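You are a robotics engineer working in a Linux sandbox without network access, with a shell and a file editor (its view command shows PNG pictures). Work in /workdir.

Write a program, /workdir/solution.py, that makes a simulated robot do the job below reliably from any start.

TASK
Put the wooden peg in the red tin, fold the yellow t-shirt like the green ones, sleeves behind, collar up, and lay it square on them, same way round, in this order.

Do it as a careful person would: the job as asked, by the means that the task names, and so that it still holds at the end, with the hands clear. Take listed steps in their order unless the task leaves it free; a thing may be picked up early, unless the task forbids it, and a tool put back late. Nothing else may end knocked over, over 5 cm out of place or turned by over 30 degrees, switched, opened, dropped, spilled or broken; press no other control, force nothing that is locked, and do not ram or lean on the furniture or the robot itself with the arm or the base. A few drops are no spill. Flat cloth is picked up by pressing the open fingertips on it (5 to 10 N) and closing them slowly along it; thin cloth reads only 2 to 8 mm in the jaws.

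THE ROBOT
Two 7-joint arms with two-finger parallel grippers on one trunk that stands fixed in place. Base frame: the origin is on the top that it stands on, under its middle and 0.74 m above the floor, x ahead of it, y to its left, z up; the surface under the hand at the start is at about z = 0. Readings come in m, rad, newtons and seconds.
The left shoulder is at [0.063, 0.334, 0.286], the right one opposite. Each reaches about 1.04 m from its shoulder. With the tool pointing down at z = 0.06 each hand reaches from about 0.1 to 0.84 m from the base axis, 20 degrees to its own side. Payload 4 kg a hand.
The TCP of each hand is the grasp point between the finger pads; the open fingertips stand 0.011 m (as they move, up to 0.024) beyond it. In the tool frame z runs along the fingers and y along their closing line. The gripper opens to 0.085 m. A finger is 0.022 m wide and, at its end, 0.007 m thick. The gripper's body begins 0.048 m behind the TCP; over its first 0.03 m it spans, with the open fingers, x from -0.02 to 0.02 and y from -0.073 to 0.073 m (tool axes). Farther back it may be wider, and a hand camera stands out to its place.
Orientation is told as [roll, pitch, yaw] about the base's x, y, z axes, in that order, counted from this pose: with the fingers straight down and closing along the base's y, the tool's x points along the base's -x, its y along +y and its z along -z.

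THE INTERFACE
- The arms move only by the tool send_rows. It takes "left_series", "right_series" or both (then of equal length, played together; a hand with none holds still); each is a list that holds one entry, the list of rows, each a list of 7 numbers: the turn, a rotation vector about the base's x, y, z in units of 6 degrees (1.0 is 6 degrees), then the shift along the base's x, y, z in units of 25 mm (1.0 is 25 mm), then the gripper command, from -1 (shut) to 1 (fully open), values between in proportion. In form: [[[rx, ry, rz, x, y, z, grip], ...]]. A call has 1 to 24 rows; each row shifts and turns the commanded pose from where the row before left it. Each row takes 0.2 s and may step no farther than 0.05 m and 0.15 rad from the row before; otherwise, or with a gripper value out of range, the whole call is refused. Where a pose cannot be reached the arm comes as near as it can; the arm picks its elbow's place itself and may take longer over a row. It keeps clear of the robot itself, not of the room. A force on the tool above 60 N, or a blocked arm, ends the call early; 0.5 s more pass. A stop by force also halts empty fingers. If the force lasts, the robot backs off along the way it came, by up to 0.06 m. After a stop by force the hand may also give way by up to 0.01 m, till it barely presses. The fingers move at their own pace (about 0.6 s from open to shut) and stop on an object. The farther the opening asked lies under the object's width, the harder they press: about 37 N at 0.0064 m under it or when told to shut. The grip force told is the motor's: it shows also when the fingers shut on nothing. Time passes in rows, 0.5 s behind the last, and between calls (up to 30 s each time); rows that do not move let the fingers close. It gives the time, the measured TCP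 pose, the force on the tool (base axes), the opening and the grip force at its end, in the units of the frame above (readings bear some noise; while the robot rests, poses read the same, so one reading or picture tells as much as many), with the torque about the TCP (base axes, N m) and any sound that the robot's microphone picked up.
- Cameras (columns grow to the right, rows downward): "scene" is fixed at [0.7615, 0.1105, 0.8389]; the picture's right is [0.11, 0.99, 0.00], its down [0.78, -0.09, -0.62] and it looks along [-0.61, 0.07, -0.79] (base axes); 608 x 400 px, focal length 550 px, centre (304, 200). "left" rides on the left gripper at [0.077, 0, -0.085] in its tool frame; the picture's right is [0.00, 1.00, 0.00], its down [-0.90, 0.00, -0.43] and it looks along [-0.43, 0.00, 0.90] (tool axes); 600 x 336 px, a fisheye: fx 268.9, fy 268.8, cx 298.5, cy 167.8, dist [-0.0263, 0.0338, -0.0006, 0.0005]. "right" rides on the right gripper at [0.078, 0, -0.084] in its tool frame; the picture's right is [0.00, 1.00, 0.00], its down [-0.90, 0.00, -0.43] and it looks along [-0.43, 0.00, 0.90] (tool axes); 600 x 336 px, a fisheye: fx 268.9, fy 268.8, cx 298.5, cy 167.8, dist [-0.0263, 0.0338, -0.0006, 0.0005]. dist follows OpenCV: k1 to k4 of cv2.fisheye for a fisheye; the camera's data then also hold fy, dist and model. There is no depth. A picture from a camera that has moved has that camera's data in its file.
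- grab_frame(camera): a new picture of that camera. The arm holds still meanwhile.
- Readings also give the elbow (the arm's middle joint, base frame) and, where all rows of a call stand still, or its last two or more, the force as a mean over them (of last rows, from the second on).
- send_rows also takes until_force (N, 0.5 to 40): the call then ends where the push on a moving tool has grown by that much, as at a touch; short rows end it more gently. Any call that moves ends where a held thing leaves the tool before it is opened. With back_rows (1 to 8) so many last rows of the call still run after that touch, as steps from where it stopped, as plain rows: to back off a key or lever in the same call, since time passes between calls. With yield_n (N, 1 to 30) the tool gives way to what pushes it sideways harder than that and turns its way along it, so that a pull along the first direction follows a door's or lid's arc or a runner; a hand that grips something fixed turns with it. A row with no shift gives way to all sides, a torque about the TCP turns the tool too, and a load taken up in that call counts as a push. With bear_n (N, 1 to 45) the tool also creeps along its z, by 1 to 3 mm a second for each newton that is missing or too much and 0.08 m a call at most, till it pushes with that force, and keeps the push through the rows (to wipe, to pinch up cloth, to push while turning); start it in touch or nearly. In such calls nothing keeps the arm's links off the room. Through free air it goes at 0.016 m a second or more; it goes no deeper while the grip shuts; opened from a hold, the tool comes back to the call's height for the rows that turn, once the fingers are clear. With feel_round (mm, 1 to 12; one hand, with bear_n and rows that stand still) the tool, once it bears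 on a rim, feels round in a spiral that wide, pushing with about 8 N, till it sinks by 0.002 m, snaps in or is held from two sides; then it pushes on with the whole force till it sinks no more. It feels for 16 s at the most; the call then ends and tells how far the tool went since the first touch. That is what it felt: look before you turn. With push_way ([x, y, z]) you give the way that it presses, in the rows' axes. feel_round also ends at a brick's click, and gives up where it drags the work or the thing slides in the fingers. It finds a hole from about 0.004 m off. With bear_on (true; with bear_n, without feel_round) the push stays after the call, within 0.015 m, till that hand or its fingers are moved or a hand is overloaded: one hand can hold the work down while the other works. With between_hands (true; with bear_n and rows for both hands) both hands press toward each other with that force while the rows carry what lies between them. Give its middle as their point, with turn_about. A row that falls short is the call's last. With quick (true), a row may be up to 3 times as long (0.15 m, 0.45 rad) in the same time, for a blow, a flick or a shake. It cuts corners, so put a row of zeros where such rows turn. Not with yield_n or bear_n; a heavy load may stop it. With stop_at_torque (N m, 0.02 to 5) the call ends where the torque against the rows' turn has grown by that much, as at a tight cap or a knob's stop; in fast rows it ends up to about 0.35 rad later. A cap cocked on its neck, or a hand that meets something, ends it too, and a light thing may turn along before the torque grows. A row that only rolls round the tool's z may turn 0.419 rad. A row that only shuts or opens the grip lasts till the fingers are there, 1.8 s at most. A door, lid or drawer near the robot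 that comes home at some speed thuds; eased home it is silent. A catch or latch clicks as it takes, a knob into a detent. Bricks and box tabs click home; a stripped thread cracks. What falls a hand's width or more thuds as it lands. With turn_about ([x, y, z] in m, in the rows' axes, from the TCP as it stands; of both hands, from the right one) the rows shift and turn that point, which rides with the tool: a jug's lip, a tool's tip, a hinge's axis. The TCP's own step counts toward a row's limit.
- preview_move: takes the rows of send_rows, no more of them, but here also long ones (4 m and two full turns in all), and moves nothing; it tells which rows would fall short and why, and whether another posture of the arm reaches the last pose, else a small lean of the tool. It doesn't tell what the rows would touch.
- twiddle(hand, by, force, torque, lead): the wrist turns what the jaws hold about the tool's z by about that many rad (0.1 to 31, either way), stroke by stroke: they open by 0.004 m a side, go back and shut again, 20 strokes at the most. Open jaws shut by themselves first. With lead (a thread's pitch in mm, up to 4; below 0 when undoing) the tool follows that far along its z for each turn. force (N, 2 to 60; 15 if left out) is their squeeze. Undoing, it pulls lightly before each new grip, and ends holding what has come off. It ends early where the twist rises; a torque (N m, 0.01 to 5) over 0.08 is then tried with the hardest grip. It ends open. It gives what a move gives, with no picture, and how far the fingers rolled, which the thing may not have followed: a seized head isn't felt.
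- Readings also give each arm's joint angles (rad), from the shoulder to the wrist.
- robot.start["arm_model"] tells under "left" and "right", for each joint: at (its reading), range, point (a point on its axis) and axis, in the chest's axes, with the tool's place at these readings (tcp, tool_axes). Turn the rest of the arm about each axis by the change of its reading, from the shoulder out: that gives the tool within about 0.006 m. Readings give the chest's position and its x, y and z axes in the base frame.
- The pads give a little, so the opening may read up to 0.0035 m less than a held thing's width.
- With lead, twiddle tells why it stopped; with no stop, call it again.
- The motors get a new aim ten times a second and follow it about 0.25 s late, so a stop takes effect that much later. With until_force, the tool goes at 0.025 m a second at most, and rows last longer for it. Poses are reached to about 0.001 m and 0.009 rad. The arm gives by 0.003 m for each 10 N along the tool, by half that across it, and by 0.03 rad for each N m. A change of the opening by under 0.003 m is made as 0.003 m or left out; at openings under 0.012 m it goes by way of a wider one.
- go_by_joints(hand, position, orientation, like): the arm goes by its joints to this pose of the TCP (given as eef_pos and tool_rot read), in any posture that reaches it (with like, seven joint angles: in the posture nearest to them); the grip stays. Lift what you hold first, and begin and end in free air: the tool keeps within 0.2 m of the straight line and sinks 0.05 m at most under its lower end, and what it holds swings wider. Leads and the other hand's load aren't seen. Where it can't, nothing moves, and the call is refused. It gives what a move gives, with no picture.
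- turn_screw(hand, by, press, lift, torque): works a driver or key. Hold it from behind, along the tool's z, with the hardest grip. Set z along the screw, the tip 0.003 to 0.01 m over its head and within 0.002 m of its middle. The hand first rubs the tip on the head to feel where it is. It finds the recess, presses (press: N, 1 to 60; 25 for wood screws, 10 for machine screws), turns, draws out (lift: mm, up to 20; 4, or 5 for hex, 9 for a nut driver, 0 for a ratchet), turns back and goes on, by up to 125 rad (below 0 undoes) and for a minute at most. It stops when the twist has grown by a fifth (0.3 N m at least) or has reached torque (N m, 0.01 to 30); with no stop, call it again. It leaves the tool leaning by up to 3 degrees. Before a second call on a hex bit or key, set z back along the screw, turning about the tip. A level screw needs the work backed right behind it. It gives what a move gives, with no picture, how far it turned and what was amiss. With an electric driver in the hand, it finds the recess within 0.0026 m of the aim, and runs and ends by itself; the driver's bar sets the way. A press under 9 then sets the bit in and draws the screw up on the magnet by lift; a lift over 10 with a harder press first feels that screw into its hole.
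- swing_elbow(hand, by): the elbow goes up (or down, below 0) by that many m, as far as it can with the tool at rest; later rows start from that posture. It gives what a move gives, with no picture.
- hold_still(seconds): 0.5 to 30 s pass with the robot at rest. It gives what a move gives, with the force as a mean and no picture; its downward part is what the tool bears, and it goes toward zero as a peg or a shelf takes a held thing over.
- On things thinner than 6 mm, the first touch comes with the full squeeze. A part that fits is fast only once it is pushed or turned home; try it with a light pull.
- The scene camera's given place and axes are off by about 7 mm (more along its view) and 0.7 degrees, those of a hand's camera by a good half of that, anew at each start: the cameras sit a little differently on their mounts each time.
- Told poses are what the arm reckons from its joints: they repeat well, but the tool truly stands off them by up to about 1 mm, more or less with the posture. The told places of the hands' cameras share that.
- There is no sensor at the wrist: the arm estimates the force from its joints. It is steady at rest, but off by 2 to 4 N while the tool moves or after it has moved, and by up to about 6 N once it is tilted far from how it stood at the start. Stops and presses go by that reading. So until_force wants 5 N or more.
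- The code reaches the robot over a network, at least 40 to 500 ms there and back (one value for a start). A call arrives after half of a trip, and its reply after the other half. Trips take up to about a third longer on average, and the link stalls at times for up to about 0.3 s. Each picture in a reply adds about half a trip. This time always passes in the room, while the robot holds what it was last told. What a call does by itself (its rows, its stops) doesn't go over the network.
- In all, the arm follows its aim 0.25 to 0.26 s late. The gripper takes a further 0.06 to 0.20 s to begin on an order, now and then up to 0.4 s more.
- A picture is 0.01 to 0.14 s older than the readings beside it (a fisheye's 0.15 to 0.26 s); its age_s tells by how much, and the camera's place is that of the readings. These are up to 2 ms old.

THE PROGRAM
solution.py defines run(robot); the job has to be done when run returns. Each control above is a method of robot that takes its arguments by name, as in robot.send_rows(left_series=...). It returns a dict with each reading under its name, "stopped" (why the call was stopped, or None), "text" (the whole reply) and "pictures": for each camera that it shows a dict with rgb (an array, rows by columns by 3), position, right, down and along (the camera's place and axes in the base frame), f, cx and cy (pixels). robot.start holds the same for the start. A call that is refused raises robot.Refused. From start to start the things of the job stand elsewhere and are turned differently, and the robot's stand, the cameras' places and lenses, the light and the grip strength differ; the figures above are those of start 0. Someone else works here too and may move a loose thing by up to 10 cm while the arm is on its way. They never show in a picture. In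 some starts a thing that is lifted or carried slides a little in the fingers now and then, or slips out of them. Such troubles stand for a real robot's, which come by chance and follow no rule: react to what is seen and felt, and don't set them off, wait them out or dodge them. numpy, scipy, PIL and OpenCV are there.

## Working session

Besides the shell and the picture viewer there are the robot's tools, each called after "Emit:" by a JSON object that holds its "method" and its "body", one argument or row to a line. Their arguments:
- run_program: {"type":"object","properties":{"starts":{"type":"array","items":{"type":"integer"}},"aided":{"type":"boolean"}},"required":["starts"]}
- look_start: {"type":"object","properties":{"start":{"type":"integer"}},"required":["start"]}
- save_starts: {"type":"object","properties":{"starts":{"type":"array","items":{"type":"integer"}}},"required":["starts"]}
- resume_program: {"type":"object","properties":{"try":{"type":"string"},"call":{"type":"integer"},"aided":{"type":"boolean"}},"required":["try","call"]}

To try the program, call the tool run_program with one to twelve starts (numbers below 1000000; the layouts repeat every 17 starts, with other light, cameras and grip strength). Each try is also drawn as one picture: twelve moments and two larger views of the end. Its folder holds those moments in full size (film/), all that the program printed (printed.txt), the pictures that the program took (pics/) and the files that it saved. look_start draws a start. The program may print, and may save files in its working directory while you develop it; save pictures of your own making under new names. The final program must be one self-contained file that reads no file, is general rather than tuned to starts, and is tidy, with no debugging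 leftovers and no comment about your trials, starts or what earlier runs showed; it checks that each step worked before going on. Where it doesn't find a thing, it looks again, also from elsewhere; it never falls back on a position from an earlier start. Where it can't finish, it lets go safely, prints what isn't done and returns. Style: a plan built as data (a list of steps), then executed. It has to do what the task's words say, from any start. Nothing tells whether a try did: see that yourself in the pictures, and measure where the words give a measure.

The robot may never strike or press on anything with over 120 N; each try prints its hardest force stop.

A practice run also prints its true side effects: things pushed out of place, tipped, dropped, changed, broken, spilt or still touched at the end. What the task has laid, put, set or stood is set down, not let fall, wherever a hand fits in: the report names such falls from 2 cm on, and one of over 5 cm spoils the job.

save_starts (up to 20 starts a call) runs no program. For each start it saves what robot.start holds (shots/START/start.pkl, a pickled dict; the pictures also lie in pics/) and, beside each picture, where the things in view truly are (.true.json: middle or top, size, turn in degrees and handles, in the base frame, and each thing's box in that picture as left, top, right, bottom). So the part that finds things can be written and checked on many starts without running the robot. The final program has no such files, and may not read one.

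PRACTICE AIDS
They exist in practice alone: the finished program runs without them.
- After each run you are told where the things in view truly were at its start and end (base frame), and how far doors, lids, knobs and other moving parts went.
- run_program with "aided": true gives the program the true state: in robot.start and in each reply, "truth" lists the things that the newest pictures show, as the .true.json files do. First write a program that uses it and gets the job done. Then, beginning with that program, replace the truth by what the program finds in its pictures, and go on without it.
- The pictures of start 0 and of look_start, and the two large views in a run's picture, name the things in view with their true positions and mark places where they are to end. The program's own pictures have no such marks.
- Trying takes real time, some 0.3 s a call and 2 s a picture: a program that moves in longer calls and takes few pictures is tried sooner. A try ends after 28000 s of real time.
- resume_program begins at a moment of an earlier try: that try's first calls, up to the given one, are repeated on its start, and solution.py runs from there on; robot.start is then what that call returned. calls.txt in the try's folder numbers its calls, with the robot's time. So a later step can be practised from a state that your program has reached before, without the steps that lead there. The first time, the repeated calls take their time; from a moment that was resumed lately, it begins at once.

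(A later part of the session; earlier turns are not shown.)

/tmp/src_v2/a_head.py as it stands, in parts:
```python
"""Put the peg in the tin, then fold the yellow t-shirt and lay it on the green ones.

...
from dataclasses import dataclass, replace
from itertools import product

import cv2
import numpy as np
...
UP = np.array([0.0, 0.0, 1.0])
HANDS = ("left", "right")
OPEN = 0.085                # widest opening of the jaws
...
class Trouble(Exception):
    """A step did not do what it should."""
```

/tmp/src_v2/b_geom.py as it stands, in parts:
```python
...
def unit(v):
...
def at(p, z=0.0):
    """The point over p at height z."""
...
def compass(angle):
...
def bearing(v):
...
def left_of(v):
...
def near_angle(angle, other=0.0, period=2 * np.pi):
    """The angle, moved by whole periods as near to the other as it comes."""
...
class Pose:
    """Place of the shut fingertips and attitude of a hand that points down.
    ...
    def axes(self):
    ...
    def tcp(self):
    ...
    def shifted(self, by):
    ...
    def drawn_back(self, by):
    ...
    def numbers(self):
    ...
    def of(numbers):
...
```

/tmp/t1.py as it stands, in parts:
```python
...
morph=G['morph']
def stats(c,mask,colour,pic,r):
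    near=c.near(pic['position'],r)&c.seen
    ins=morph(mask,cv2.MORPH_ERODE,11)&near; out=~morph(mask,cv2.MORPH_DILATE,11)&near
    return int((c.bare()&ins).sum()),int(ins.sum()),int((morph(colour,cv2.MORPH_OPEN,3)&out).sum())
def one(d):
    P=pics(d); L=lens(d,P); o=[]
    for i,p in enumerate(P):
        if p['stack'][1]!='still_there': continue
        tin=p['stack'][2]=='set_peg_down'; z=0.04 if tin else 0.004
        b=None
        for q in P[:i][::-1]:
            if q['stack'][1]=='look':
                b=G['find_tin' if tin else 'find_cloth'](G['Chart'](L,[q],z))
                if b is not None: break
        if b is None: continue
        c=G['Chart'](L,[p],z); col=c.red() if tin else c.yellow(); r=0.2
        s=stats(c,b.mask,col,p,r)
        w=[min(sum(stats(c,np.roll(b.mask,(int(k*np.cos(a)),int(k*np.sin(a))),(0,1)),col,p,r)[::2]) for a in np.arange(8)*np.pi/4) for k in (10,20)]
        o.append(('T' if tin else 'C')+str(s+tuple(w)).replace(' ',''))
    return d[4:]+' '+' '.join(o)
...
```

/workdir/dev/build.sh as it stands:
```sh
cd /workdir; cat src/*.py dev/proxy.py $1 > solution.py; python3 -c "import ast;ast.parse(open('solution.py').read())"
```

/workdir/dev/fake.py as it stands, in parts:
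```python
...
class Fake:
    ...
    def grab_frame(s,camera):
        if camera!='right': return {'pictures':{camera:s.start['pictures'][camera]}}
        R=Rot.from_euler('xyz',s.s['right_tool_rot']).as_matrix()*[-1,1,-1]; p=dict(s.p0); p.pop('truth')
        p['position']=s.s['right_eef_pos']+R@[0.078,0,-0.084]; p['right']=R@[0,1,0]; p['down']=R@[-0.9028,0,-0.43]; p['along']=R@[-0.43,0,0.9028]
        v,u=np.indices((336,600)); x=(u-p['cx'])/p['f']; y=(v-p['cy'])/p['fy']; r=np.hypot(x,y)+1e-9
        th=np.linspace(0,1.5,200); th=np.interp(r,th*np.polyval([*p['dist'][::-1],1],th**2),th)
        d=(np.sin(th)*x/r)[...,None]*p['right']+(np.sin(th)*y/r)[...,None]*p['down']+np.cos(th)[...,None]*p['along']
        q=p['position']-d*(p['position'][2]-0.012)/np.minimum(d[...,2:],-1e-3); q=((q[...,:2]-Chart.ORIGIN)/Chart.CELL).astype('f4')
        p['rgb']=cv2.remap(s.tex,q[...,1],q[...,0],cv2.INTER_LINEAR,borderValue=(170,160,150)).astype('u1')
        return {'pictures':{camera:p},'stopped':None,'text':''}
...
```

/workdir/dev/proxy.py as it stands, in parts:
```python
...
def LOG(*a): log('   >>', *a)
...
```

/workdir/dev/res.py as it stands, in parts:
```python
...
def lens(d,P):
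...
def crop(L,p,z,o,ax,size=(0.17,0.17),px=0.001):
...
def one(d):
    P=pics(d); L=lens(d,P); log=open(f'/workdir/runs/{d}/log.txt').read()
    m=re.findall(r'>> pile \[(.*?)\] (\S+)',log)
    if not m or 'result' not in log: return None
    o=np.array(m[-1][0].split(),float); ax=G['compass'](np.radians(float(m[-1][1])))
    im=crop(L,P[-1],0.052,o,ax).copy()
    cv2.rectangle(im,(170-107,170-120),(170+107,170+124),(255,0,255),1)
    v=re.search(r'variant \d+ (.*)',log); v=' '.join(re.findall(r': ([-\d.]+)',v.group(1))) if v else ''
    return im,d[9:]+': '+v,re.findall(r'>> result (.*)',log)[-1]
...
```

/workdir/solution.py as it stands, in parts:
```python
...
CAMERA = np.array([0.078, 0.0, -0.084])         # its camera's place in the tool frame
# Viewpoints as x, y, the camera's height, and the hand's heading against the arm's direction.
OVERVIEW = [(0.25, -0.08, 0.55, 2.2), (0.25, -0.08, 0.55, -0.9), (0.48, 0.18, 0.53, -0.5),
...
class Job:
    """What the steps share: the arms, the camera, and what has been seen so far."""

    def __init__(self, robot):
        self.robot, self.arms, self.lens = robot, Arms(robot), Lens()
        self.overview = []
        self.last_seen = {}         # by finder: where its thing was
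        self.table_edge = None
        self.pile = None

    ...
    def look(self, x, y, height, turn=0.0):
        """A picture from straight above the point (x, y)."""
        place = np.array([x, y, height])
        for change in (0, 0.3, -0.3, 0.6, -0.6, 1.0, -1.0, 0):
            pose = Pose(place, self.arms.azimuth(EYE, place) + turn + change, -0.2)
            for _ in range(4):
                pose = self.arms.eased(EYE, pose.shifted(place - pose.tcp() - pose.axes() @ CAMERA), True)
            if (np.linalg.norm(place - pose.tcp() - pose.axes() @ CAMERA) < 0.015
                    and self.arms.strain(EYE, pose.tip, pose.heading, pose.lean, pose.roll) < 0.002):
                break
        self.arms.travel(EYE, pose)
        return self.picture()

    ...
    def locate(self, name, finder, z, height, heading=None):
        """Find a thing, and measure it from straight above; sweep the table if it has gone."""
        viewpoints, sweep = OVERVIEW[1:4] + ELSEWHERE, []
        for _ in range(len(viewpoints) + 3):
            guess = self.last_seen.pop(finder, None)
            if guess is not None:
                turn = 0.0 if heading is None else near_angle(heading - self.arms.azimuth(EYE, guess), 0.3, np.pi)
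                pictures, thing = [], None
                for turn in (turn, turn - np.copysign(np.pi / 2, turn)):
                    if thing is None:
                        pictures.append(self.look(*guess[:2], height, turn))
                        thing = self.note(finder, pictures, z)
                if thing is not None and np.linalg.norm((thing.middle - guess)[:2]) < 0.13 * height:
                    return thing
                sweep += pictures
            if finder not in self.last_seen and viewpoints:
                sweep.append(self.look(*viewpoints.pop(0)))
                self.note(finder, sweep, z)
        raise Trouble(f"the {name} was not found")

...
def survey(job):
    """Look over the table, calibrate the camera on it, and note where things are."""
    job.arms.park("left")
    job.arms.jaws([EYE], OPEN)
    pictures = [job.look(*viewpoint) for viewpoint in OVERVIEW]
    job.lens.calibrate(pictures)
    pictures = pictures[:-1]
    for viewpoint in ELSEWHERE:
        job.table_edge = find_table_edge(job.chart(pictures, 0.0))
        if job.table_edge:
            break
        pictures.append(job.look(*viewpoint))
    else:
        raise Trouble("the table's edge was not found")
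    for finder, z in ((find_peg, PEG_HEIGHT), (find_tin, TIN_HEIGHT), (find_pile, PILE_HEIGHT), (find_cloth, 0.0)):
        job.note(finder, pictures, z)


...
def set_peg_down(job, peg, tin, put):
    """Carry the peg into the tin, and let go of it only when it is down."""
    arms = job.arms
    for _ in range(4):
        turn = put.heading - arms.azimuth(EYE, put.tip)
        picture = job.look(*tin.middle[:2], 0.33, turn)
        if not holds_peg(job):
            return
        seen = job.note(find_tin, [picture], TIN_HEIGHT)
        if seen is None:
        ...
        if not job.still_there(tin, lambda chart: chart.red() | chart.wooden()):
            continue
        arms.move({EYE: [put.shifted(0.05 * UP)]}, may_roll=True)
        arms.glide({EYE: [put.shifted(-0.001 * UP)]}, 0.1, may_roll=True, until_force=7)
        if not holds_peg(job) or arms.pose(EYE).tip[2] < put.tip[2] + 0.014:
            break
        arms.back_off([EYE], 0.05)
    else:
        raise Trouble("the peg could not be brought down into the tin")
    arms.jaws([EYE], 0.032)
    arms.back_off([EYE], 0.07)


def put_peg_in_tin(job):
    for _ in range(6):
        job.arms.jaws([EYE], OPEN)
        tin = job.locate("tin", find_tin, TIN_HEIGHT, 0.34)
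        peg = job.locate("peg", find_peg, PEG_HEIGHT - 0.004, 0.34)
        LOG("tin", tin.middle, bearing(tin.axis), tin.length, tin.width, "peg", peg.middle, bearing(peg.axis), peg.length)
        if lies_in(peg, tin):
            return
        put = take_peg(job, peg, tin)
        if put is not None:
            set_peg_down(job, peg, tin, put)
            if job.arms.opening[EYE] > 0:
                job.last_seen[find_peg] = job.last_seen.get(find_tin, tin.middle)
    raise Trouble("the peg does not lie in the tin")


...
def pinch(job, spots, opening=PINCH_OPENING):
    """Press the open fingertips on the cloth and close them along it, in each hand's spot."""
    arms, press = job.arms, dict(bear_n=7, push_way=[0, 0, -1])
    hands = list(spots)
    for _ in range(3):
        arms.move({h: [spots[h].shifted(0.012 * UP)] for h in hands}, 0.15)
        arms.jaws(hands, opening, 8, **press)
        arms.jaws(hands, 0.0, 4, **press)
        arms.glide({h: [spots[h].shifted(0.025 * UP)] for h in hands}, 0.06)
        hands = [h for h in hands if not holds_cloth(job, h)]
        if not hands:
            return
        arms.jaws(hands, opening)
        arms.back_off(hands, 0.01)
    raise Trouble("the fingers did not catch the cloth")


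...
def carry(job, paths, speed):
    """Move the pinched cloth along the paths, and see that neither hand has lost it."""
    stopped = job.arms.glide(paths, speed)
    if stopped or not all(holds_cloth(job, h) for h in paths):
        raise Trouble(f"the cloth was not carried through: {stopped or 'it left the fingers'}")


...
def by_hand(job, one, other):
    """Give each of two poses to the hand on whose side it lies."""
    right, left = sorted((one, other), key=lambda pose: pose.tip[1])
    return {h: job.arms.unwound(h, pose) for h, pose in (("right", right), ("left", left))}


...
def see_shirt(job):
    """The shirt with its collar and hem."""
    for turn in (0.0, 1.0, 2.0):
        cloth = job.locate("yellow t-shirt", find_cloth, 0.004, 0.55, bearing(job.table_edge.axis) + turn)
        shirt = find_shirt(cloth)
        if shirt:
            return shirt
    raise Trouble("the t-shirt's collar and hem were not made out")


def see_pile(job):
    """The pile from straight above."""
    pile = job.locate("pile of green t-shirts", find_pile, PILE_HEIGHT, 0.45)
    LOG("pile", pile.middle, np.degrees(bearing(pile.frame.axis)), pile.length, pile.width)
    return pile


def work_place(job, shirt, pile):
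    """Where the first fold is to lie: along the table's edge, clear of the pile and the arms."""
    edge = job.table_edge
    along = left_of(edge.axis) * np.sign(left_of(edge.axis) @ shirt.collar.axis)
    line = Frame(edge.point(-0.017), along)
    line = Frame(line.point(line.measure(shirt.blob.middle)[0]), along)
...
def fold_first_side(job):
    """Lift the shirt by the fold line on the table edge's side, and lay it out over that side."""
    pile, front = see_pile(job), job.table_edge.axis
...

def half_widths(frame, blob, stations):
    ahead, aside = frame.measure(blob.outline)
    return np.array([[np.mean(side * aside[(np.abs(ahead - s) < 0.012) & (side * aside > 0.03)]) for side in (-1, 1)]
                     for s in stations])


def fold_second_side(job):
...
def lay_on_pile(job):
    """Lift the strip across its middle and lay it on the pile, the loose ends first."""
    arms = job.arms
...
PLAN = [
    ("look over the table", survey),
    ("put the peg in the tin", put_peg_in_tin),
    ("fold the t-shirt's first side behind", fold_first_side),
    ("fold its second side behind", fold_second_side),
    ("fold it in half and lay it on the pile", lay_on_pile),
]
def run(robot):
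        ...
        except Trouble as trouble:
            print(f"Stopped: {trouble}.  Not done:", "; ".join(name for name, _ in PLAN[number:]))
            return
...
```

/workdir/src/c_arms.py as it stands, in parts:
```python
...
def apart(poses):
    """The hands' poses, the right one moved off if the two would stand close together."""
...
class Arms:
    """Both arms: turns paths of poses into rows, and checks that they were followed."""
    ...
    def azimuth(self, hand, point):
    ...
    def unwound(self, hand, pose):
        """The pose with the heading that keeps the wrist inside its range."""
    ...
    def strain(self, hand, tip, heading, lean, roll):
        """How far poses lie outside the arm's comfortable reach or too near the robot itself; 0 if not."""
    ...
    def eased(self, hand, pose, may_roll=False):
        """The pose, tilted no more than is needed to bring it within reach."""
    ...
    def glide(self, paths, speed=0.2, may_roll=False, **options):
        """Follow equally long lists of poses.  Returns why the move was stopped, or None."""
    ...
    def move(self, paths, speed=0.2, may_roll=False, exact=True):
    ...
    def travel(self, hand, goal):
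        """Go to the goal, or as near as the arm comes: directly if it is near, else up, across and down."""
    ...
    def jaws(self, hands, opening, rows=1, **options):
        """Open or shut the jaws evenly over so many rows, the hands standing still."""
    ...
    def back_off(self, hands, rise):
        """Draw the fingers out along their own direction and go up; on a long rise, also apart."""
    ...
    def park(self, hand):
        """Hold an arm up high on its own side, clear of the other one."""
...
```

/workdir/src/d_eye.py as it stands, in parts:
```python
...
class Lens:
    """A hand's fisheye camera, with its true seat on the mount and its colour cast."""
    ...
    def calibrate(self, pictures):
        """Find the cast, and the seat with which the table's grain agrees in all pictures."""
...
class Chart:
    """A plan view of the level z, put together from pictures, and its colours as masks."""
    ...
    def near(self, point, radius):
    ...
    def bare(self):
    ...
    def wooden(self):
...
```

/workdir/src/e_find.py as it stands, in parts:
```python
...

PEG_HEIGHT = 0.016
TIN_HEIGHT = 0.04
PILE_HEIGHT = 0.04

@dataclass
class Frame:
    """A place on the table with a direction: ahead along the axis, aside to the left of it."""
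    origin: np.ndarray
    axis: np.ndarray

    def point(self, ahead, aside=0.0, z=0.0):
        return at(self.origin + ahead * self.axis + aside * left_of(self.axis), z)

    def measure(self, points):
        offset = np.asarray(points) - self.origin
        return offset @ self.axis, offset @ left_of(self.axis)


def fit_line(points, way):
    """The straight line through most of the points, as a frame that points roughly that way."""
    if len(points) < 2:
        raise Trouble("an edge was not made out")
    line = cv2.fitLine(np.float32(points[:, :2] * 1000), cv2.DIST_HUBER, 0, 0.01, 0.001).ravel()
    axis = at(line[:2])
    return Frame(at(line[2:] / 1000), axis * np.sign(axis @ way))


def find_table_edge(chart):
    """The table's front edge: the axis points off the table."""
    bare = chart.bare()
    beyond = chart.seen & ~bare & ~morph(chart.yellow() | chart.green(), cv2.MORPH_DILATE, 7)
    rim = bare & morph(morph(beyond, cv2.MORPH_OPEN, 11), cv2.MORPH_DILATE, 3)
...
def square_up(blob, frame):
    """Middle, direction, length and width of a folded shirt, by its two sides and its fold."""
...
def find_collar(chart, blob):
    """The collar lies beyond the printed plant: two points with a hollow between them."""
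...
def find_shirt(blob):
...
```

```bash
cd /workdir && sed -i 's/r=0.2$/r=0.3/' /tmp/t1.py && python3 /tmp/t1.py | head -12
cat > src/f_job.py <<'E'
# ---------------------------------------------------------------- the robot at work

EYE = "right"                                   # the hand that does the looking
CAMERA = np.array([0.078, 0.0, -0.084])         # its camera's place in the tool frame
# Viewpoints as x, y, the camera's height, and the hand's heading against the arm's direction.
OVERVIEW = [(0.25, -0.08, 0.55, 2.2), (0.25, -0.08, 0.55, -0.9), (0.48, 0.18, 0.53, -0.5),
            (0.22, 0.22, 0.50, 0.5), (0.30, 0.12, 0.32, 1.6)]
ELSEWHERE = [(0.36, 0.34, 0.42, 0.0), (0.50, -0.10, 0.55, 1.0), (0.35, -0.38, 0.55, 1.2),
             (0.12, 0.15, 0.45, -0.6)]


class Job:
    """What the steps share: the arms, the camera, and what has been seen so far."""

    def __init__(self, robot):
        self.robot, self.arms, self.lens = robot, Arms(robot), Lens()
        self.last_seen = {}         # by finder: where its thing was
        self.doubted = None         # the measured place that a closer look last spoke against
        self.table_edge = None
        self.pile = None

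    def picture(self):
        picture = self.robot.grab_frame(camera=EYE)["pictures"][EYE]
        return {**picture, "opening": self.arms.width(EYE)}

    def look(self, x, y, height, turn=0.0):
        """A picture from straight above the point (x, y)."""
        place = np.array([x, y, height])
        for change in (0, 0.3, -0.3, 0.6, -0.6, 1.0, -1.0, 0):
            pose = Pose(place, self.arms.azimuth(EYE, place) + turn + change, -0.2)
            for _ in range(4):
                pose = self.arms.eased(EYE, pose.shifted(place - pose.tcp() - pose.axes() @ CAMERA), True)
            if (np.linalg.norm(place - pose.tcp() - pose.axes() @ CAMERA) < 0.015
                    and self.arms.strain(EYE, pose.tip, pose.heading, pose.lean, pose.roll) < 0.002):
                break
        self.arms.travel(EYE, pose)
        return self.picture()

    def chart(self, pictures, z):
        return Chart(self.lens, pictures, z)

    def note(self, finder, pictures, z):
        thing = finder(self.chart(pictures, z))
        if thing is not None:
            self.last_seen[finder] = thing.middle
        return thing

    def locate(self, name, finder, z, height, heading=None):
        """Find a thing, and measure it from straight above; sweep the table if it has gone."""
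        viewpoints, sweep = OVERVIEW[1:4] + ELSEWHERE, []
        for _ in range(len(viewpoints) + 3):
            guess = self.last_seen.pop(finder, None)
            if guess is not None:
                turn = 0.0 if heading is None else near_angle(heading - self.arms.azimuth(EYE, guess), 0.3, np.pi)
                pictures, thing = [], None
                for turn in (turn, turn - np.copysign(1.2, turn)):
                    if thing is None:
                        pictures.append(self.look(*guess[:2], height, turn))
                        thing = self.note(finder, pictures, z)
                if thing is not None and np.linalg.norm((thing.middle - guess)[:2]) < 0.13 * height:
                    return thing
                sweep += pictures
            if finder not in self.last_seen and viewpoints:
                sweep.append(self.look(*viewpoints.pop(0)))
                self.note(finder, sweep, z)
        raise Trouble(f"the {name} was not found")

    def still_there(self, blob, colour, picture):
        """Whether a close picture shows a thing where it was measured; two equal measurements outweigh it."""
        chart = self.chart([picture], blob.middle[2])
        missing = chart.bare() & morph(blob.mask, cv2.MORPH_ERODE, 11)
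        astray = morph(colour(chart), cv2.MORPH_OPEN, 3) & ~morph(blob.mask, cv2.MORPH_DILATE, 11)
        wrong = ((missing | astray) & chart.near(picture["position"], 0.25)).sum() * chart.CELL ** 2
        confirmed = self.doubted is not None and np.linalg.norm(blob.middle - self.doubted) < 0.008
        self.doubted = None if confirmed or wrong < 2.5e-4 else blob.middle
        LOG("still_there", wrong, confirmed)
        return self.doubted is None


def survey(job):
    """Look over the table, calibrate the camera on it, and note where things are."""
    job.arms.park("left")
    job.arms.jaws([EYE], OPEN)
    pictures = [job.look(*viewpoint) for viewpoint in OVERVIEW]
    job.lens.calibrate(pictures)
    pictures = pictures[:-1]
    job.table_edge = find_table_edge(job.chart(pictures, 0.0))
    for viewpoint in ELSEWHERE:
        if job.table_edge is None:
            pictures.append(job.look(*viewpoint))
            job.table_edge = find_table_edge(job.chart(pictures, 0.0))
    for finder, z in ((find_peg, PEG_LEVEL), (find_tin, TIN_HEIGHT), (find_pile, PILE_HEIGHT), (find_cloth, 0.0)):
        job.note(finder, pictures, z)


def check_table_known(job):
    if job.table_edge is None:
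        raise Trouble("the table's edge was not found")


def free_hands(job):
    """Set down whatever is held, let go of it, and take the hands away."""
    arms = job.arms
    shut = [h for h in HANDS if arms.opening[h] == 0]
    down = {h: [replace(arms.pose(h), tip=at(arms.pose(h).tip, 0.005))] for h in shut if arms.width(h) > 0.0012}
    if down:
        arms.glide(down, 0.1, may_roll=True, until_force=7)
    let_go(job, [h for h in HANDS if h in shut or arms.pose(h).tip[2] < 0.18])


def let_go(job, hands=HANDS):
    if hands:
        job.arms.jaws(hands, 0.03)
        job.arms.back_off(hands, 0.14)
    job.arms.park("left")
    job.arms.jaws([EYE], OPEN)


# ---------------------------------------------------------------- the peg

CARRY_HEIGHT = TIN_HEIGHT + 0.008       # of the peg over where it lies or will lie


def see_tin(job):
    return job.locate("tin", find_tin, TIN_HEIGHT, 0.34)


def see_peg(job):
    return job.locate("peg", find_peg, PEG_LEVEL, 0.34)


def lies_in(peg, tin):
    ahead, aside = Frame(tin.middle, tin.axis).measure(peg.outline)
    return np.abs(ahead).max() < tin.length / 2 + 0.002 and np.abs(aside).max() < tin.width / 2


def holds_peg(job):
    return 0.007 < job.arms.width(EYE) < 0.03


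def put_poses(job, tin, lean):
    """The ways to set the peg down along the tin's middle; a rolled hand keeps off the rim."""
    for flip, roll in product((1, -1), np.radians(np.arange(-24, 25, 3))):
        frame = Frame(tin.middle, flip * tin.axis)
        tip = frame.point(0, -0.02 * np.sin(roll), 0.007 + 0.011 * abs(np.sin(lean)))
        yield job.arms.unwound(EYE, Pose(tip, bearing(frame.axis), lean, roll))


def effort(job, pose):
    """How far a pose is from upright, and how hard the arm finds it."""
    arms = job.arms
    return (np.hypot(pose.lean, pose.roll) + max(0.0, abs(pose.heading - arms.azimuth(EYE, pose.tip)) - 2.0)
            + 30 * arms.strain(EYE, pose.tip + 0.06 * UP, pose.heading, pose.lean, pose.roll))


def take_pose(job, peg, tin):
    """The grasp across the peg's middle that suits both its place and the tin's."""
    options = []
    for lean in np.radians(np.arange(-36, 37, 3)):
        to_put = min(effort(job, put) for put in put_poses(job, tin, lean))
        for flip in (1, -1):
            take = Pose(at(peg.middle, 0.003 + 0.011 * abs(np.sin(lean))), bearing(flip * peg.axis), lean)
            take = job.arms.unwound(EYE, take)
            options.append((effort(job, take) - abs(lean) + to_put, take))
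    return min(options, key=lambda option: option[0])[1]


def take_peg(job, peg, tin):
    """Look again from close by, then grasp and lift the peg.  Returns the lean of the grasp."""
    arms, take = job.arms, take_pose(job, peg, tin)
    arms.travel(EYE, take.shifted(0.07 * UP))
    seen = job.note(find_peg, [job.picture()], PEG_LEVEL)
    if seen is None or np.linalg.norm(seen.middle - peg.middle) > 0.015 or abs(seen.axis @ peg.axis) < 0.98:
        raise Trouble("the peg no longer lies where it was seen")
    take = replace(take, tip=at(seen.middle, take.tip[2]),
                   heading=near_angle(bearing(seen.axis), take.heading, np.pi))
    arms.opening[EYE] = 0.05
    arms.move({EYE: [take.shifted(0.05 * UP)]})
    arms.glide({EYE: [take]}, 0.1, until_force=10)
    arms.jaws([EYE], 0.0)
    arms.move({EYE: [arms.pose(EYE).shifted((CARRY_HEIGHT + 0.003) * UP)]}, 0.1)
    if not holds_peg(job):
        raise Trouble("the peg is not in the fingers")
    return take.lean


def bring_peg(job, goal):
    """Carry the peg there at an even, low height."""
    way = np.linspace(job.arms.pose(EYE).numbers(), goal.numbers(), 7)[1:]
    try:
        job.arms.move({EYE: [Pose.of(numbers) for numbers in way]}, 0.15, may_roll=True)
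    finally:
        job.last_seen[find_peg] = job.arms.pose(EYE).tip
    if not holds_peg(job):
        raise Trouble("the peg has left the fingers")


def peg_offset(job, peg, picture):
    """How far the held peg's middle lies ahead of the fingertips, judged by its free end."""
    pose = job.arms.pose(EYE)
    chart = job.chart([picture], pose.tip[2] + PEG_LEVEL)
    ahead, aside = Frame(at(pose.tip, chart.z), compass(pose.heading)).measure(chart.points)
    end = morph(chart.wooden(), cv2.MORPH_OPEN, 3) & (np.abs(aside) < 0.012) & (np.abs(ahead - 0.055) < 0.04)
    return np.clip(np.percentile(ahead[end], 99) - peg.length / 2, -0.03, 0.03) if end.sum() > 15 else 0.0


def set_peg_down(job, peg, tin, lean):
    """Carry the peg into the tin, and let go of it only when it is down."""
    arms = job.arms
    for _ in range(4):
        heading = arms.pose(EYE).heading
        put = min(put_poses(job, tin, lean), key=lambda pose: effort(job, pose) + 0.02 * abs(pose.heading - heading))
        bring_peg(job, put.shifted(CARRY_HEIGHT * UP))
        picture = job.picture()
        if job.still_there(tin, Chart.red, picture):
            LOG("peg offset", peg_offset(job, peg, picture), put)
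            put = put.shifted(-peg_offset(job, peg, picture) * compass(put.heading))
            arms.move({EYE: [put.shifted(CARRY_HEIGHT * UP)]}, may_roll=True)
            arms.glide({EYE: [put.shifted(-0.001 * UP)]}, 0.1, may_roll=True, until_force=7)
            if not holds_peg(job) or arms.pose(EYE).tip[2] < put.tip[2] + 0.014:
                arms.jaws([EYE], 0.028)
                arms.back_off([EYE], 0.07)
                arms.jaws([EYE], OPEN)
                return
            arms.back_off([EYE], 0.03)
        tin = see_tin(job)
        job.last_seen[find_peg] = arms.pose(EYE).tip
    raise Trouble("the peg could not be brought down into the tin")


def put_peg_in_tin(job):
    tin, peg = see_tin(job), see_peg(job)
    LOG("tin", tin.middle, bearing(tin.axis), tin.length, tin.width, "peg", peg.middle, bearing(peg.axis), peg.length)
    if not lies_in(peg, tin):
        set_peg_down(job, peg, tin, take_peg(job, peg, tin))


def check_peg_in_tin(job):
    tin, peg = see_tin(job), see_peg(job)
    LOG("tin", tin.middle, bearing(tin.axis), tin.length, tin.width, "peg", peg.middle, bearing(peg.axis), peg.length)
    if not lies_in(peg, tin):
        raise Trouble("the peg does not lie in the tin")


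# ---------------------------------------------------------------- handling cloth

PINCH_OPENING = 0.04


def holds_cloth(job, hand):
    return 0.0012 < job.arms.width(hand) < 0.016


def pinch(job, spots, cloth):
    """Press the open fingertips on the cloth and close them along it, in each hand's spot."""
    arms, press = job.arms, dict(bear_n=7, push_way=[0, 0, -1])
    ready = {h: arms.eased(h, spots[h]).drawn_back(0.13) for h in HANDS}
    for hand in (EYE, "left"):
        arms.travel(hand, apart(ready)[hand])
    arms.opening = dict.fromkeys(HANDS, PINCH_OPENING)
    arms.move({h: [ready[h]] for h in HANDS})
    if not job.still_there(cloth, Chart.yellow, job.picture()):
        raise Trouble("the t-shirt no longer lies where it was seen")
    hands = list(HANDS)
    for _ in range(3):
        arms.move({h: [spots[h].shifted(0.012 * UP)] for h in hands}, 0.15)
        arms.jaws(hands, PINCH_OPENING, 8, **press)
        arms.jaws(hands, 0.0, 4, **press)
        arms.glide({h: [spots[h].shifted(0.025 * UP)] for h in hands}, 0.06)
        hands = [h for h in HANDS if not holds_cloth(job, h)]
        if not hands:
            return
        arms.jaws(hands, PINCH_OPENING)
        arms.back_off(hands, 0.01)
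    raise Trouble("the fingers did not catch the cloth")


def carry(job, spots, stations, speed):
    """Move the line of cloth between the hands through the stations, and see that neither has lost it.

    A station is the line's middle, its direction from the right hand to the left, its length,
    and a roll of the hands.  The hands turn with the line.
    """
    first = bearing(spots["left"].tip - spots["right"].tip)
    paths = {h: [replace(spots[h], tip=middle + sign * way * length / 2, roll=roll,
                         heading=spots[h].heading + near_angle(bearing(way) - first))
                 for middle, way, length, roll in stations]
             for h, sign in (("left", 1), ("right", -1))}
    stopped = job.arms.glide(paths, speed)
    job.last_seen[find_cloth] = sum(job.arms.pose(h).tip for h in HANDS) / 2
    if stopped or not all(holds_cloth(job, h) for h in HANDS):
        raise Trouble(f"the cloth was not carried through: {stopped or 'it left the fingers'}")


def by_hand(job, one, other):
    """Give each of two poses to the hand on whose side it lies."""
    right, left = sorted((one, other), key=lambda pose: pose.tip[1])
    return {h: job.arms.unwound(h, pose) for h, pose in (("right", right), ("left", left))}


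# ---------------------------------------------------------------- the shirt

SHIRT_LENGTH = 0.487        # from the collar's points to the hem
SHIRT_HALF_WIDTH = 0.18
FOLD = 0.095                # from the shirt's middle line to each side fold
SHOULDER_INSET = 0.05       # the pinches' distances from the ends of a side fold
HEM_INSET = 0.018
GRIP_ASIDE = 0.068          # the last fold's pinches, from the middle line
SPLAY = 0.2                 # there the wrists lean away from each other


def see_shirt(job):
    """The shirt with its collar and hem."""
    for turn in (0.0, 1.0, 2.0):
        cloth = job.locate("yellow t-shirt", find_cloth, 0.004, 0.55, bearing(job.table_edge.axis) + turn)
        shirt = find_shirt(cloth)
        if shirt:
            return shirt
    raise Trouble("the t-shirt's collar and hem were not made out")


def see_pile(job):
    job.pile = job.locate("pile of green t-shirts", find_pile, PILE_HEIGHT, 0.45)
    LOG("pile", job.pile.middle, np.degrees(bearing(job.pile.frame.axis)), job.pile.length, job.pile.width)
    return job.pile


def see_layout(job):
    """The measures of the shirt, which has to lie flat at its full length."""
    layout = measure_layout(see_shirt(job))
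    LOG("layout", layout.frame, layout.length, layout.edge, layout.reach, half_widths(layout.frame, layout.blob, (0.07, 0.15, 0.25, 0.35, 0.45)))
    if not abs(layout.length - SHIRT_LENGTH) < 0.04:
        raise Trouble("the t-shirt does not lie flat")
    return layout


def work_place(job, shirt, pile):
    """Where the first fold is to lie: along the table's edge, clear of the pile and the arms."""
    edge = job.table_edge
    along = left_of(edge.axis) * np.sign(left_of(edge.axis) @ shirt.collar.axis)
    line = Frame(edge.point(-0.017), along)
    line = Frame(line.point(line.measure(shirt.blob.middle)[0]), along)
    columns = [at(job.arms.shoulder[h]) + 0.048 * compass(a) for h in HANDS for a in np.arange(0, 6.3, 0.3)]
    things = np.vstack([pile.blob.outline, columns])
    ahead = line.measure(things)[0][(line.origin - things) @ edge.axis < 2 * FOLD + 0.066]
    low, high = max(ahead[ahead < 0], default=-np.inf), min(ahead[ahead > 0], default=0.3)
    gap = np.clip((high - low - SHIRT_LENGTH) / 2, 0.01, 0.03)
    return Frame(line.point(min(high, 0.36) - gap - SHIRT_LENGTH), along)


def fold_first_side(job):
    """Lift the shirt by the fold line on the table edge's side, and lay it out over that side."""
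    pile, shirt, front = see_pile(job), see_shirt(job), job.table_edge.axis
    place = work_place(job, shirt, pile)
    side = int(np.sign(left_of(place.axis) @ front))
    hem = shirt.hem[side]
    spots = by_hand(job, Pose(shirt.collar.point(SHOULDER_INSET, side * FOLD), bearing(shirt.collar.axis)),
                    Pose(hem.point(SHIRT_HALF_WIDTH - FOLD, -side * HEM_INSET), bearing(side * left_of(hem.axis))))
    pinch(job, spots, shirt.blob)
    span = spots["left"].tip - spots["right"].tip
    middle, way = spots["right"].tip + span / 2, place.axis * np.sign(place.axis @ span)
    length = SHIRT_LENGTH - SHOULDER_INSET - HEM_INSET
    goal = place.point(SHOULDER_INSET + length / 2)
    held = {h: replace(spots[h], heading=near_angle(bearing(span), spots[h].heading, np.pi)) for h in HANDS}
    carry(job, held, [(at(middle, 0.06), unit(span), min(np.linalg.norm(span) + 0.01, length), 0),
                      (at(goal + ((middle - goal) @ front - 0.07) * front, 0.2), way, length - 0.025, 0),
                      (at(goal - 0.24 * front, 0.37), way, length, 0),
                      (at(goal - 0.285 * front, 0.35), way, length, 0)], 0.2)
    carry(job, held, [(at(goal - back * front, z), way, length, side * roll) for back, z, roll in
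                      ((0.285, 0.285, 0), (0.15, 0.135, 0.1), (0.04, 0.04, 0.15), (0, 0.02, 0.15))], 0.15)
    let_go(job)
    job.last_seen[find_cloth] = place.point(SHIRT_LENGTH / 2) - 0.15 * front


def fold_wide_side(job):
    """Lift the fold line of the side that sticks out, swing it inward till that side hangs, and lay it back."""
    layout = see_layout(job)
    frame, side = layout.frame, max(layout.reach, key=layout.reach.get)
    narrow = np.clip(sum(layout.edge.values()) - SHIRT_HALF_WIDTH, FOLD - 0.01, SHIRT_HALF_WIDTH)
    at_hem = FOLD + narrow - layout.edge[-side]
    spots = by_hand(job, Pose(frame.point(SHOULDER_INSET, side * FOLD), bearing(frame.axis)),
                    Pose(frame.point(layout.length - HEM_INSET, side * at_hem), bearing(frame.axis)))
    pinch(job, spots, layout.blob)
    span = spots["left"].tip - spots["right"].tip
    middle, inward = spots["right"].tip + span / 2, -side * left_of(frame.axis)
    carry(job, spots, [(at(middle + shift * inward, z), unit(span), np.linalg.norm(span) + 0.005, 0) for shift, z in
                       ((0.03, 0.07), (0.09, 0.14), (0.16, 0.17), (0.17, 0.13), (0.09, 0.065), (0, 0.015))], 0.13)
    let_go(job)
    job.last_seen[find_cloth] = frame.point(layout.length / 2)


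def check_sides_behind(job):
    if sum(see_layout(job).reach.values()) > 2 * FOLD + 0.05:
        raise Trouble("a side of the t-shirt still sticks out")


def grips_across(job, middle, way, goal, goal_way):
    """Both hands' pinches across the strip, facing so that the wrists can follow its turn."""
    arms, options = job.arms, []
    turn = near_angle(bearing(goal_way) - bearing(way))
    for facing in (1, -1):
        spots, worst = {}, 0.0
        for h, sign in (("left", 1), ("right", -1)):
            pose = arms.unwound(h, Pose(middle + sign * GRIP_ASIDE * way, bearing(facing * way), facing * sign * SPLAY))
            wrist = np.array([pose.heading - arms.azimuth(h, pose.tip), pose.heading + turn - arms.azimuth(h, goal)])
            whole = near_angle(wrist.mean()) - wrist.mean()
            spots[h], worst = replace(pose, heading=pose.heading + whole), max(worst, *np.abs(wrist + whole))
        options.append((worst + 0.3 * facing, spots))
    return min(options, key=lambda option: option[0])[1]


def lay_on_pile(job):
    """Lift the strip across its middle and lay it on the pile, the loose ends first."""
    layout, pile = see_layout(job), see_pile(job)
    strip, length, width = square_up(layout.blob, Frame(layout.blob.middle, layout.frame.axis))
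    LOG("strip", strip, length, width, strip.measure(layout.frame.origin), half_widths(strip, layout.blob, (-0.18, -0.1, 0, 0.1, 0.2)))
    sense = np.sign(left_of(pile.frame.axis)[1])
    way, goal_way, gap = sense * left_of(strip.axis), sense * left_of(pile.frame.axis), 2 * GRIP_ASIDE
    middle, goal, high = strip.point(0.001), pile.frame.point(-0.13), PILE_HEIGHT + 0.29
    spots = grips_across(job, middle, way, goal, goal_way)
    pinch(job, spots, layout.blob)
    carry(job, spots, [(at(middle, 0.15), way, gap, 0)], 0.15)
    carry(job, spots, [(at(middle, high), way, gap, 0), (at((middle + goal) / 2, high), unit(way + goal_way), gap, 0),
                       (at(goal, high - 0.01), goal_way, gap, 0)], 0.15)
    job.picture()  # LOG
    lay = [(pile.frame.point(ahead, 0, PILE_HEIGHT + z), goal_way, gap, 0) for ahead, z in
           ((-0.122, 0.234), (0.0, 0.109), (0.078, 0.044), (0.111, 0.019))]
    carry(job, spots, lay[:2], 0.12)
    carry(job, spots, lay[2:], 0.12)
    let_go(job)
    job.last_seen[find_cloth] = pile.middle


def check_on_pile(job):
    """The folded shirt has to cover the pile, its edges on the pile's and its collar at the same end."""
    pile, cloth = job.pile, job.locate("yellow t-shirt", find_cloth, PILE_HEIGHT + 0.02, 0.45)
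    ahead, aside = pile.frame.measure(cloth.outline)
    LOG("result", np.round([ahead.min(), ahead.max(), aside.min(), aside.max()], 3), half_widths(pile.frame, cloth, (-0.08, -0.04, 0, 0.05, 0.1)))
    off = np.abs([-ahead.min() - pile.length / 2, ahead.max() - pile.length / 2,
                  -aside.min() - pile.width / 2, aside.max() - pile.width / 2]).max()
    if off > 0.025:
        raise Trouble(f"an edge of the t-shirt lies {100 * off:.1f} cm off the pile's")
    collar = find_collar(cloth.chart, cloth)
    LOG("collar", off, collar and (pile.frame.measure(collar.origin), collar.axis @ pile.frame.axis))
    if collar is None or collar.axis @ pile.frame.axis < 0.9 or abs(pile.frame.measure(collar.origin)[1]) > 0.03:
        raise Trouble("the collar does not show where the pile's does")


# ---------------------------------------------------------------- the plan

@dataclass
class Step:
    name: str
    act: Callable       # both take the job, and raise Trouble where something is amiss
    check: Callable
    attempts: int


PLAN = [
    Step("look over the table", survey, check_table_known, 2),
    Step("put the peg in the tin", put_peg_in_tin, check_peg_in_tin, 8),
    Step("lay the t-shirt out with one side behind", fold_first_side, see_layout, 4),
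    Step("fold its other side behind", fold_wide_side, check_sides_behind, 4),
    Step("fold it in half and lay it on the pile", lay_on_pile, check_on_pile, 3),
]


def perform(job, step):
    """Do the step and check it; after a trouble, free the hands and try again."""
    for _ in range(step.attempts):
        try:
            step.act(job)
            step.check(job)
            return True
        except Trouble as trouble:
            print(f"Trying to {step.name}: {trouble}.")
            LOG("TROUBLE", step.name, trouble)
        try:
            free_hands(job)
        except Trouble as trouble:
            print(f"Freeing the hands: {trouble}.")
    return False


def run(robot):
    job = Job(robot)
    for number, step in enumerate(PLAN):
        if not perform(job, step):
            print("Not done:", "; ".join(step.name for step in PLAN[number:]) + ".")
            return
    print("Done: the peg is in the tin and the t-shirt lies folded on the pile.")
E
python3 - <<'E'
def sub(f,a,b):
    s=open(f).read(); assert s.count(a)==1,(f,a,s.count(a)); open(f,'w').write(s.replace(a,b))
sub('/workdir/src/a_head.py','from itertools import product\n','from itertools import product\nfrom typing import Callable\n')
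F='/workdir/src/e_find.py'
sub(F,'PEG_HEIGHT = 0.016\n','PEG_LEVEL = 0.012       # where the outline of a lying peg shows\n')
s=open(F).read().rstrip('\n')+'''


@dataclass
class Layout:
    blob: Blob
    frame: Frame        # at the collar; the axis runs along the wider side's edge
    length: float
    edge: dict          # by side: how far the edge below the sleeves lies from the axis
    reach: dict         # by side: how far the cloth reaches from it, sleeves and all


def measure_layout(shirt):
    """The measures of a shirt that lies stretched out."""
    outline = shirt.blob.outline
    ahead, aside = shirt.collar.measure(outline)
    waist = (ahead > 0.26) & (ahead < 0.44)
    centre = np.median(aside[waist]) if waist.any() else 0.0
    lines = {s: fit_line(outline[waist & (s * (aside - centre) > 0.01)], shirt.collar.axis) for s in (1, -1)}
    frame = Frame(shirt.collar.origin, lines[max(lines, key=lambda s: (s * aside[ahead < 0.26]).max())].axis)
    ahead, aside = frame.measure(outline)
    length = np.median(ahead[(np.abs(aside) < 0.07) & (ahead > 0.2)])
    return Layout(shirt.blob, frame, length, {s: s * frame.measure(lines[s].origin)[1] for s in lines},
                  {s: (s * aside).max() for s in lines})


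'''
s=s.replace("    centre = np.median(aside[waist]) if waist.any() else 0.0\n","    centre = aside[waist].mean() if waist.any() else 0.0\n")
open(F,'w').write(s)
open('/workdir/dev/proxy.py','a').write('''

def half_widths(frame, blob, stations):
    ahead, aside = frame.measure(blob.outline)
    return str(np.nan_to_num(np.round([[1000 * np.mean(side * aside[(np.abs(ahead - s) < 0.012) & (side * aside > 0.03)]) for side in (-1, 1)] for s in stations])).astype(int).tolist()).replace(' ', '')
''')
E
sh dev/build.sh && python3 dev/fake.py 17; grep '>>' /tmp/fk/log.txt | cut -c1-250
```

```text
start60 T(0,997,12,117,503) C(0,10622,790,658,1004) C(0,11309,16,293,1344) C(0,14867,0,191,964)
start61 T(0,1136,0,95,439) C(0,10541,718,652,1149) C(0,11445,99,337,1160) C(0,15472,0,169,856)
start62 
start63 T(0,1119,0,100,432) C(0,10808,605,453,984) C(0,11409,91,350,1270) C(0,15386,2,151,857)
start64 T(0,1046,0,96,460) C(0,10374,604,455,933) C(0,10984,72,295,1215) C(0,15687,0,150,691)
start65 
start66 T(0,1126,0,123,452) C(0,10503,649,568,1031) C(0,10319,260,325,1187) C(0,15296,0,165,886)
start67 T(0,949,10,150,476) C(0,9940,607,495,1039) C(0,10946,127,319,1317) C(0,14709,3,170,774)
start70 T(0,1099,0,118,447) C(0,11103,916,725,1100) C(0,10984,81,288,1245) C(0,14658,0,152,732)
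start71 
start74 T(0,1049,0,95,507) C(0,10940,235,176,1441) C(0,11412,0,220,1033) C(0,15134,0,180,914)
start75 T(0,1028,0,126,455) C(0,11105,992,774,1083) C(0,11724,410,285,1216) C(0,15679,0,181,916)
Done: the peg is in the tin and the t-shirt lies folded on the pile.
   >> tin [0.3695 0.3728 0.04  ] 2.399646244478172 0.14169066457577392 0.09623280343385203 peg [0.297 0.254 0.012] 2.6098683146613295 0.10451953612513526
   >> still_there 0.0 False
   >> peg offset 0.0 Pose(tip=array([0.3723, 0.3759, 0.0076]), heading=2.3996462444781725, lean=np.float64(-0.05235987755982989), roll=np.float64(0.20943951023931956))
   >> tin [0.3698 0.3746 0.04  ] 2.399645063781923 0.14181368857092955 0.09623280343385211 peg [0.3726 0.3757 0.012 ] 2.411692426345911 0.1029606246730862
   >> pile [0.5201 0.1659 0.04  ] -42.66107552868675 0.21490976712269827 0.19457686844886232
   >> still_there 0.0 False
   >> layout Frame(origin=array([ 0.1332, -0.3006,  0.    ]), axis=array([0.7071, 0.7071, 0.    ])) 0.46768041707277297 {1: np.float64(0.18229214681786848), -1: np.float64(0.08375542550827035)} {1: np.float64(0.23744645305871967), -1: np.float64(0.09
   >> layout Frame(origin=array([ 0.1332, -0.3006,  0.    ]), axis=array([0.7071, 0.7071, 0.    ])) 0.46768041707277297 {1: np.float64(0.18229214681786848), -1: np.float64(0.08375542550827035)} {1: np.float64(0.23744645305871967), -1: np.float64(0.09
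   >> still_there 0.0 False
   >> layout Frame(origin=array([ 0.1234, -0.2924,  0.    ]), axis=array([0.7315, 0.6818, 0.    ])) 0.47257700823545457 {1: np.float64(0.11558412732719235), -1: np.float64(0.08238940656109306)} {1: np.float64(0.12089063974618923), -1: np.float64(0.09
   >> layout Frame(origin=array([ 0.1234, -0.2924,  0.    ]), axis=array([0.7315, 0.6818, 0.    ])) 0.4725729694366455 {1: np.float64(0.11556047060180351), -1: np.float64(0.08237321045879287)} {1: np.float64(0.12095804281234754), -1: np.float64(0.097
   >> pile [0.5209 0.1656 0.04  ] -42.61655712867247 0.21654332969151888 0.19483543861271013
   >> strip Frame(origin=array([ 0.2863, -0.1223,  0.    ]), axis=array([0.7071, 0.7071, 0.    ])) 0.47517099991894673 0.19400739457862926 (np.float64(-0.235466996288978), np.float64(-0.005079188410599846)) [[104,93],[96,94],[93,98],[100,99],[103,98]
   >> still_there 0.0 False
   >> result [-0.099  0.104 -0.117  0.107] [[82,88],[113,106],[97,101],[85,96],[58,65]]
   >> collar 0.019576220863028432 ((np.float64(-0.09818320846976847), np.float64(0.009878634297879302)), np.float64(0.9999950472371362))
```

```bash
cd /workdir && python3 - <<'E'
def sub(f,a,b):
    s=open(f).read(); assert s.count(a)==1,(f,a,s.count(a)); open(f,'w').write(s.replace(a,b))
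F='src/f_job.py'
sub(F,'chart.near(picture["position"], 0.25)','chart.near(picture["position"], 0.2)')
sub(F,'''def fold_wide_side(job):
    """Lift the fold line of the side that sticks out, swing it inward till that side hangs, and lay it back."""
    layout = see_layout(job)
''','''def sticks_out(layout):
    return sum(layout.reach.values()) > 2 * FOLD + 0.05


def fold_wide_side(job):
    """Lift the fold line of the side that sticks out, swing it inward till that side hangs, and lay it back."""
    layout = see_layout(job)
    if not sticks_out(layout):
        return
''')
sub(F,'    if sum(see_layout(job).reach.values()) > 2 * FOLD + 0.05:\n','    if sticks_out(see_layout(job)):\n')
sub(F,'layout.frame, layout.length, layout.edge, layout.reach,','round(layout.length, 3), np.array([layout.edge[-1], layout.edge[1], layout.reach[-1], layout.reach[1]]),')
sub(F,'LOG("strip", strip, length, width, strip.measure(layout.frame.origin),','LOG("strip", np.array([length, width, *strip.measure(layout.frame.origin)]),')
sub('dev/res.py','crop(L,P[-1],0.052,o,ax)','crop(L,[p for p in P if p["stack"][1]=="look"][-1],0.06,o,ax)')
E
sh dev/build.sh && python3 dev/fake.py 23; grep '>>' /tmp/fk/log.txt | cut -c1-150
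```

```text
Trying to lay the t-shirt out with one side behind: the t-shirt does not lie flat.
Done: the peg is in the tin and the t-shirt lies folded on the pile.
   >> tin [-0.0071  0.2197  0.04  ] 3.086094550825673 0.1450017241293609 0.08675818321197233 peg [0.1595 0.1881 0.012 ] 1.037088368114263 0.1045285157
   >> still_there 0.0 False
   >> peg offset 0.0 Pose(tip=array([-0.0068,  0.2239,  0.0104]), heading=3.086094550825673, lean=np.float64(-0.3141592653589793), roll=np.float64(0.2
   >> tin [-0.0103  0.2197  0.04  ] 3.0860937474176438 0.14555641755434345 0.08686907246689875 peg [-0.01   0.224  0.012] 0.0 0.10599999999999998
   >> pile [0.3495 0.3258 0.04  ] 0.01799883137476046 0.21501569633474465 0.19871164678437117
   >> still_there 0.0 False
   >> layout 0.379 [0.0227 0.2332 0.0887 0.2654] [[86,251],[58,234],[34,232],[0,233],[0,143]]
   >> TROUBLE lay the t-shirt out with one side behind the t-shirt does not lie flat
   >> pile [0.349  0.3269 0.04  ] -0.9621698136118574 0.21549792009400798 0.19743798127607692
   >> still_there 0.0 False
   >> layout 0.474 [0.0825 0.105  0.0997 0.1146] [[98,94],[90,94],[85,98],[83,105],[85,114]]
   >> layout 0.474 [0.0823 0.1052 0.0996 0.115 ] [[98,94],[90,94],[85,98],[82,106],[85,114]]
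   >> layout 0.474 [0.0823 0.1052 0.0996 0.115 ] [[98,94],[90,94],[85,98],[82,106],[85,114]]
   >> layout 0.474 [0.0823 0.1052 0.0996 0.115 ] [[98,94],[90,94],[85,98],[82,106],[85,114]]
   >> pile [0.349  0.3268 0.04  ] -1.2432948092564176 0.21583733466213884 0.1978959338973956
   >> strip [ 0.4746  0.1843 -0.2367  0.0055] [[95,96],[92,92],[92,90],[94,93],[101,97]]
   >> still_there 0.0 False
   >> result [-0.103  0.105 -0.096  0.112] [[61,83],[94,110],[90,106],[75,97],[54,65]]
   >> collar 0.01255266189015207 ((np.float64(-0.09773274855694983), np.float64(0.018538542982554185)), np.float64(0.9962219391111838))
numpy/_core/fromnumeric.py:3860: RuntimeWarning: Mean of empty slice.
  return _methods._mean(a, axis=axis, dtype=dtype,
numpy/_core/_methods.py:144: RuntimeWarning: invalid value encountered in scalar divide
  ret = ret.dtype.type(ret / rcount)
```

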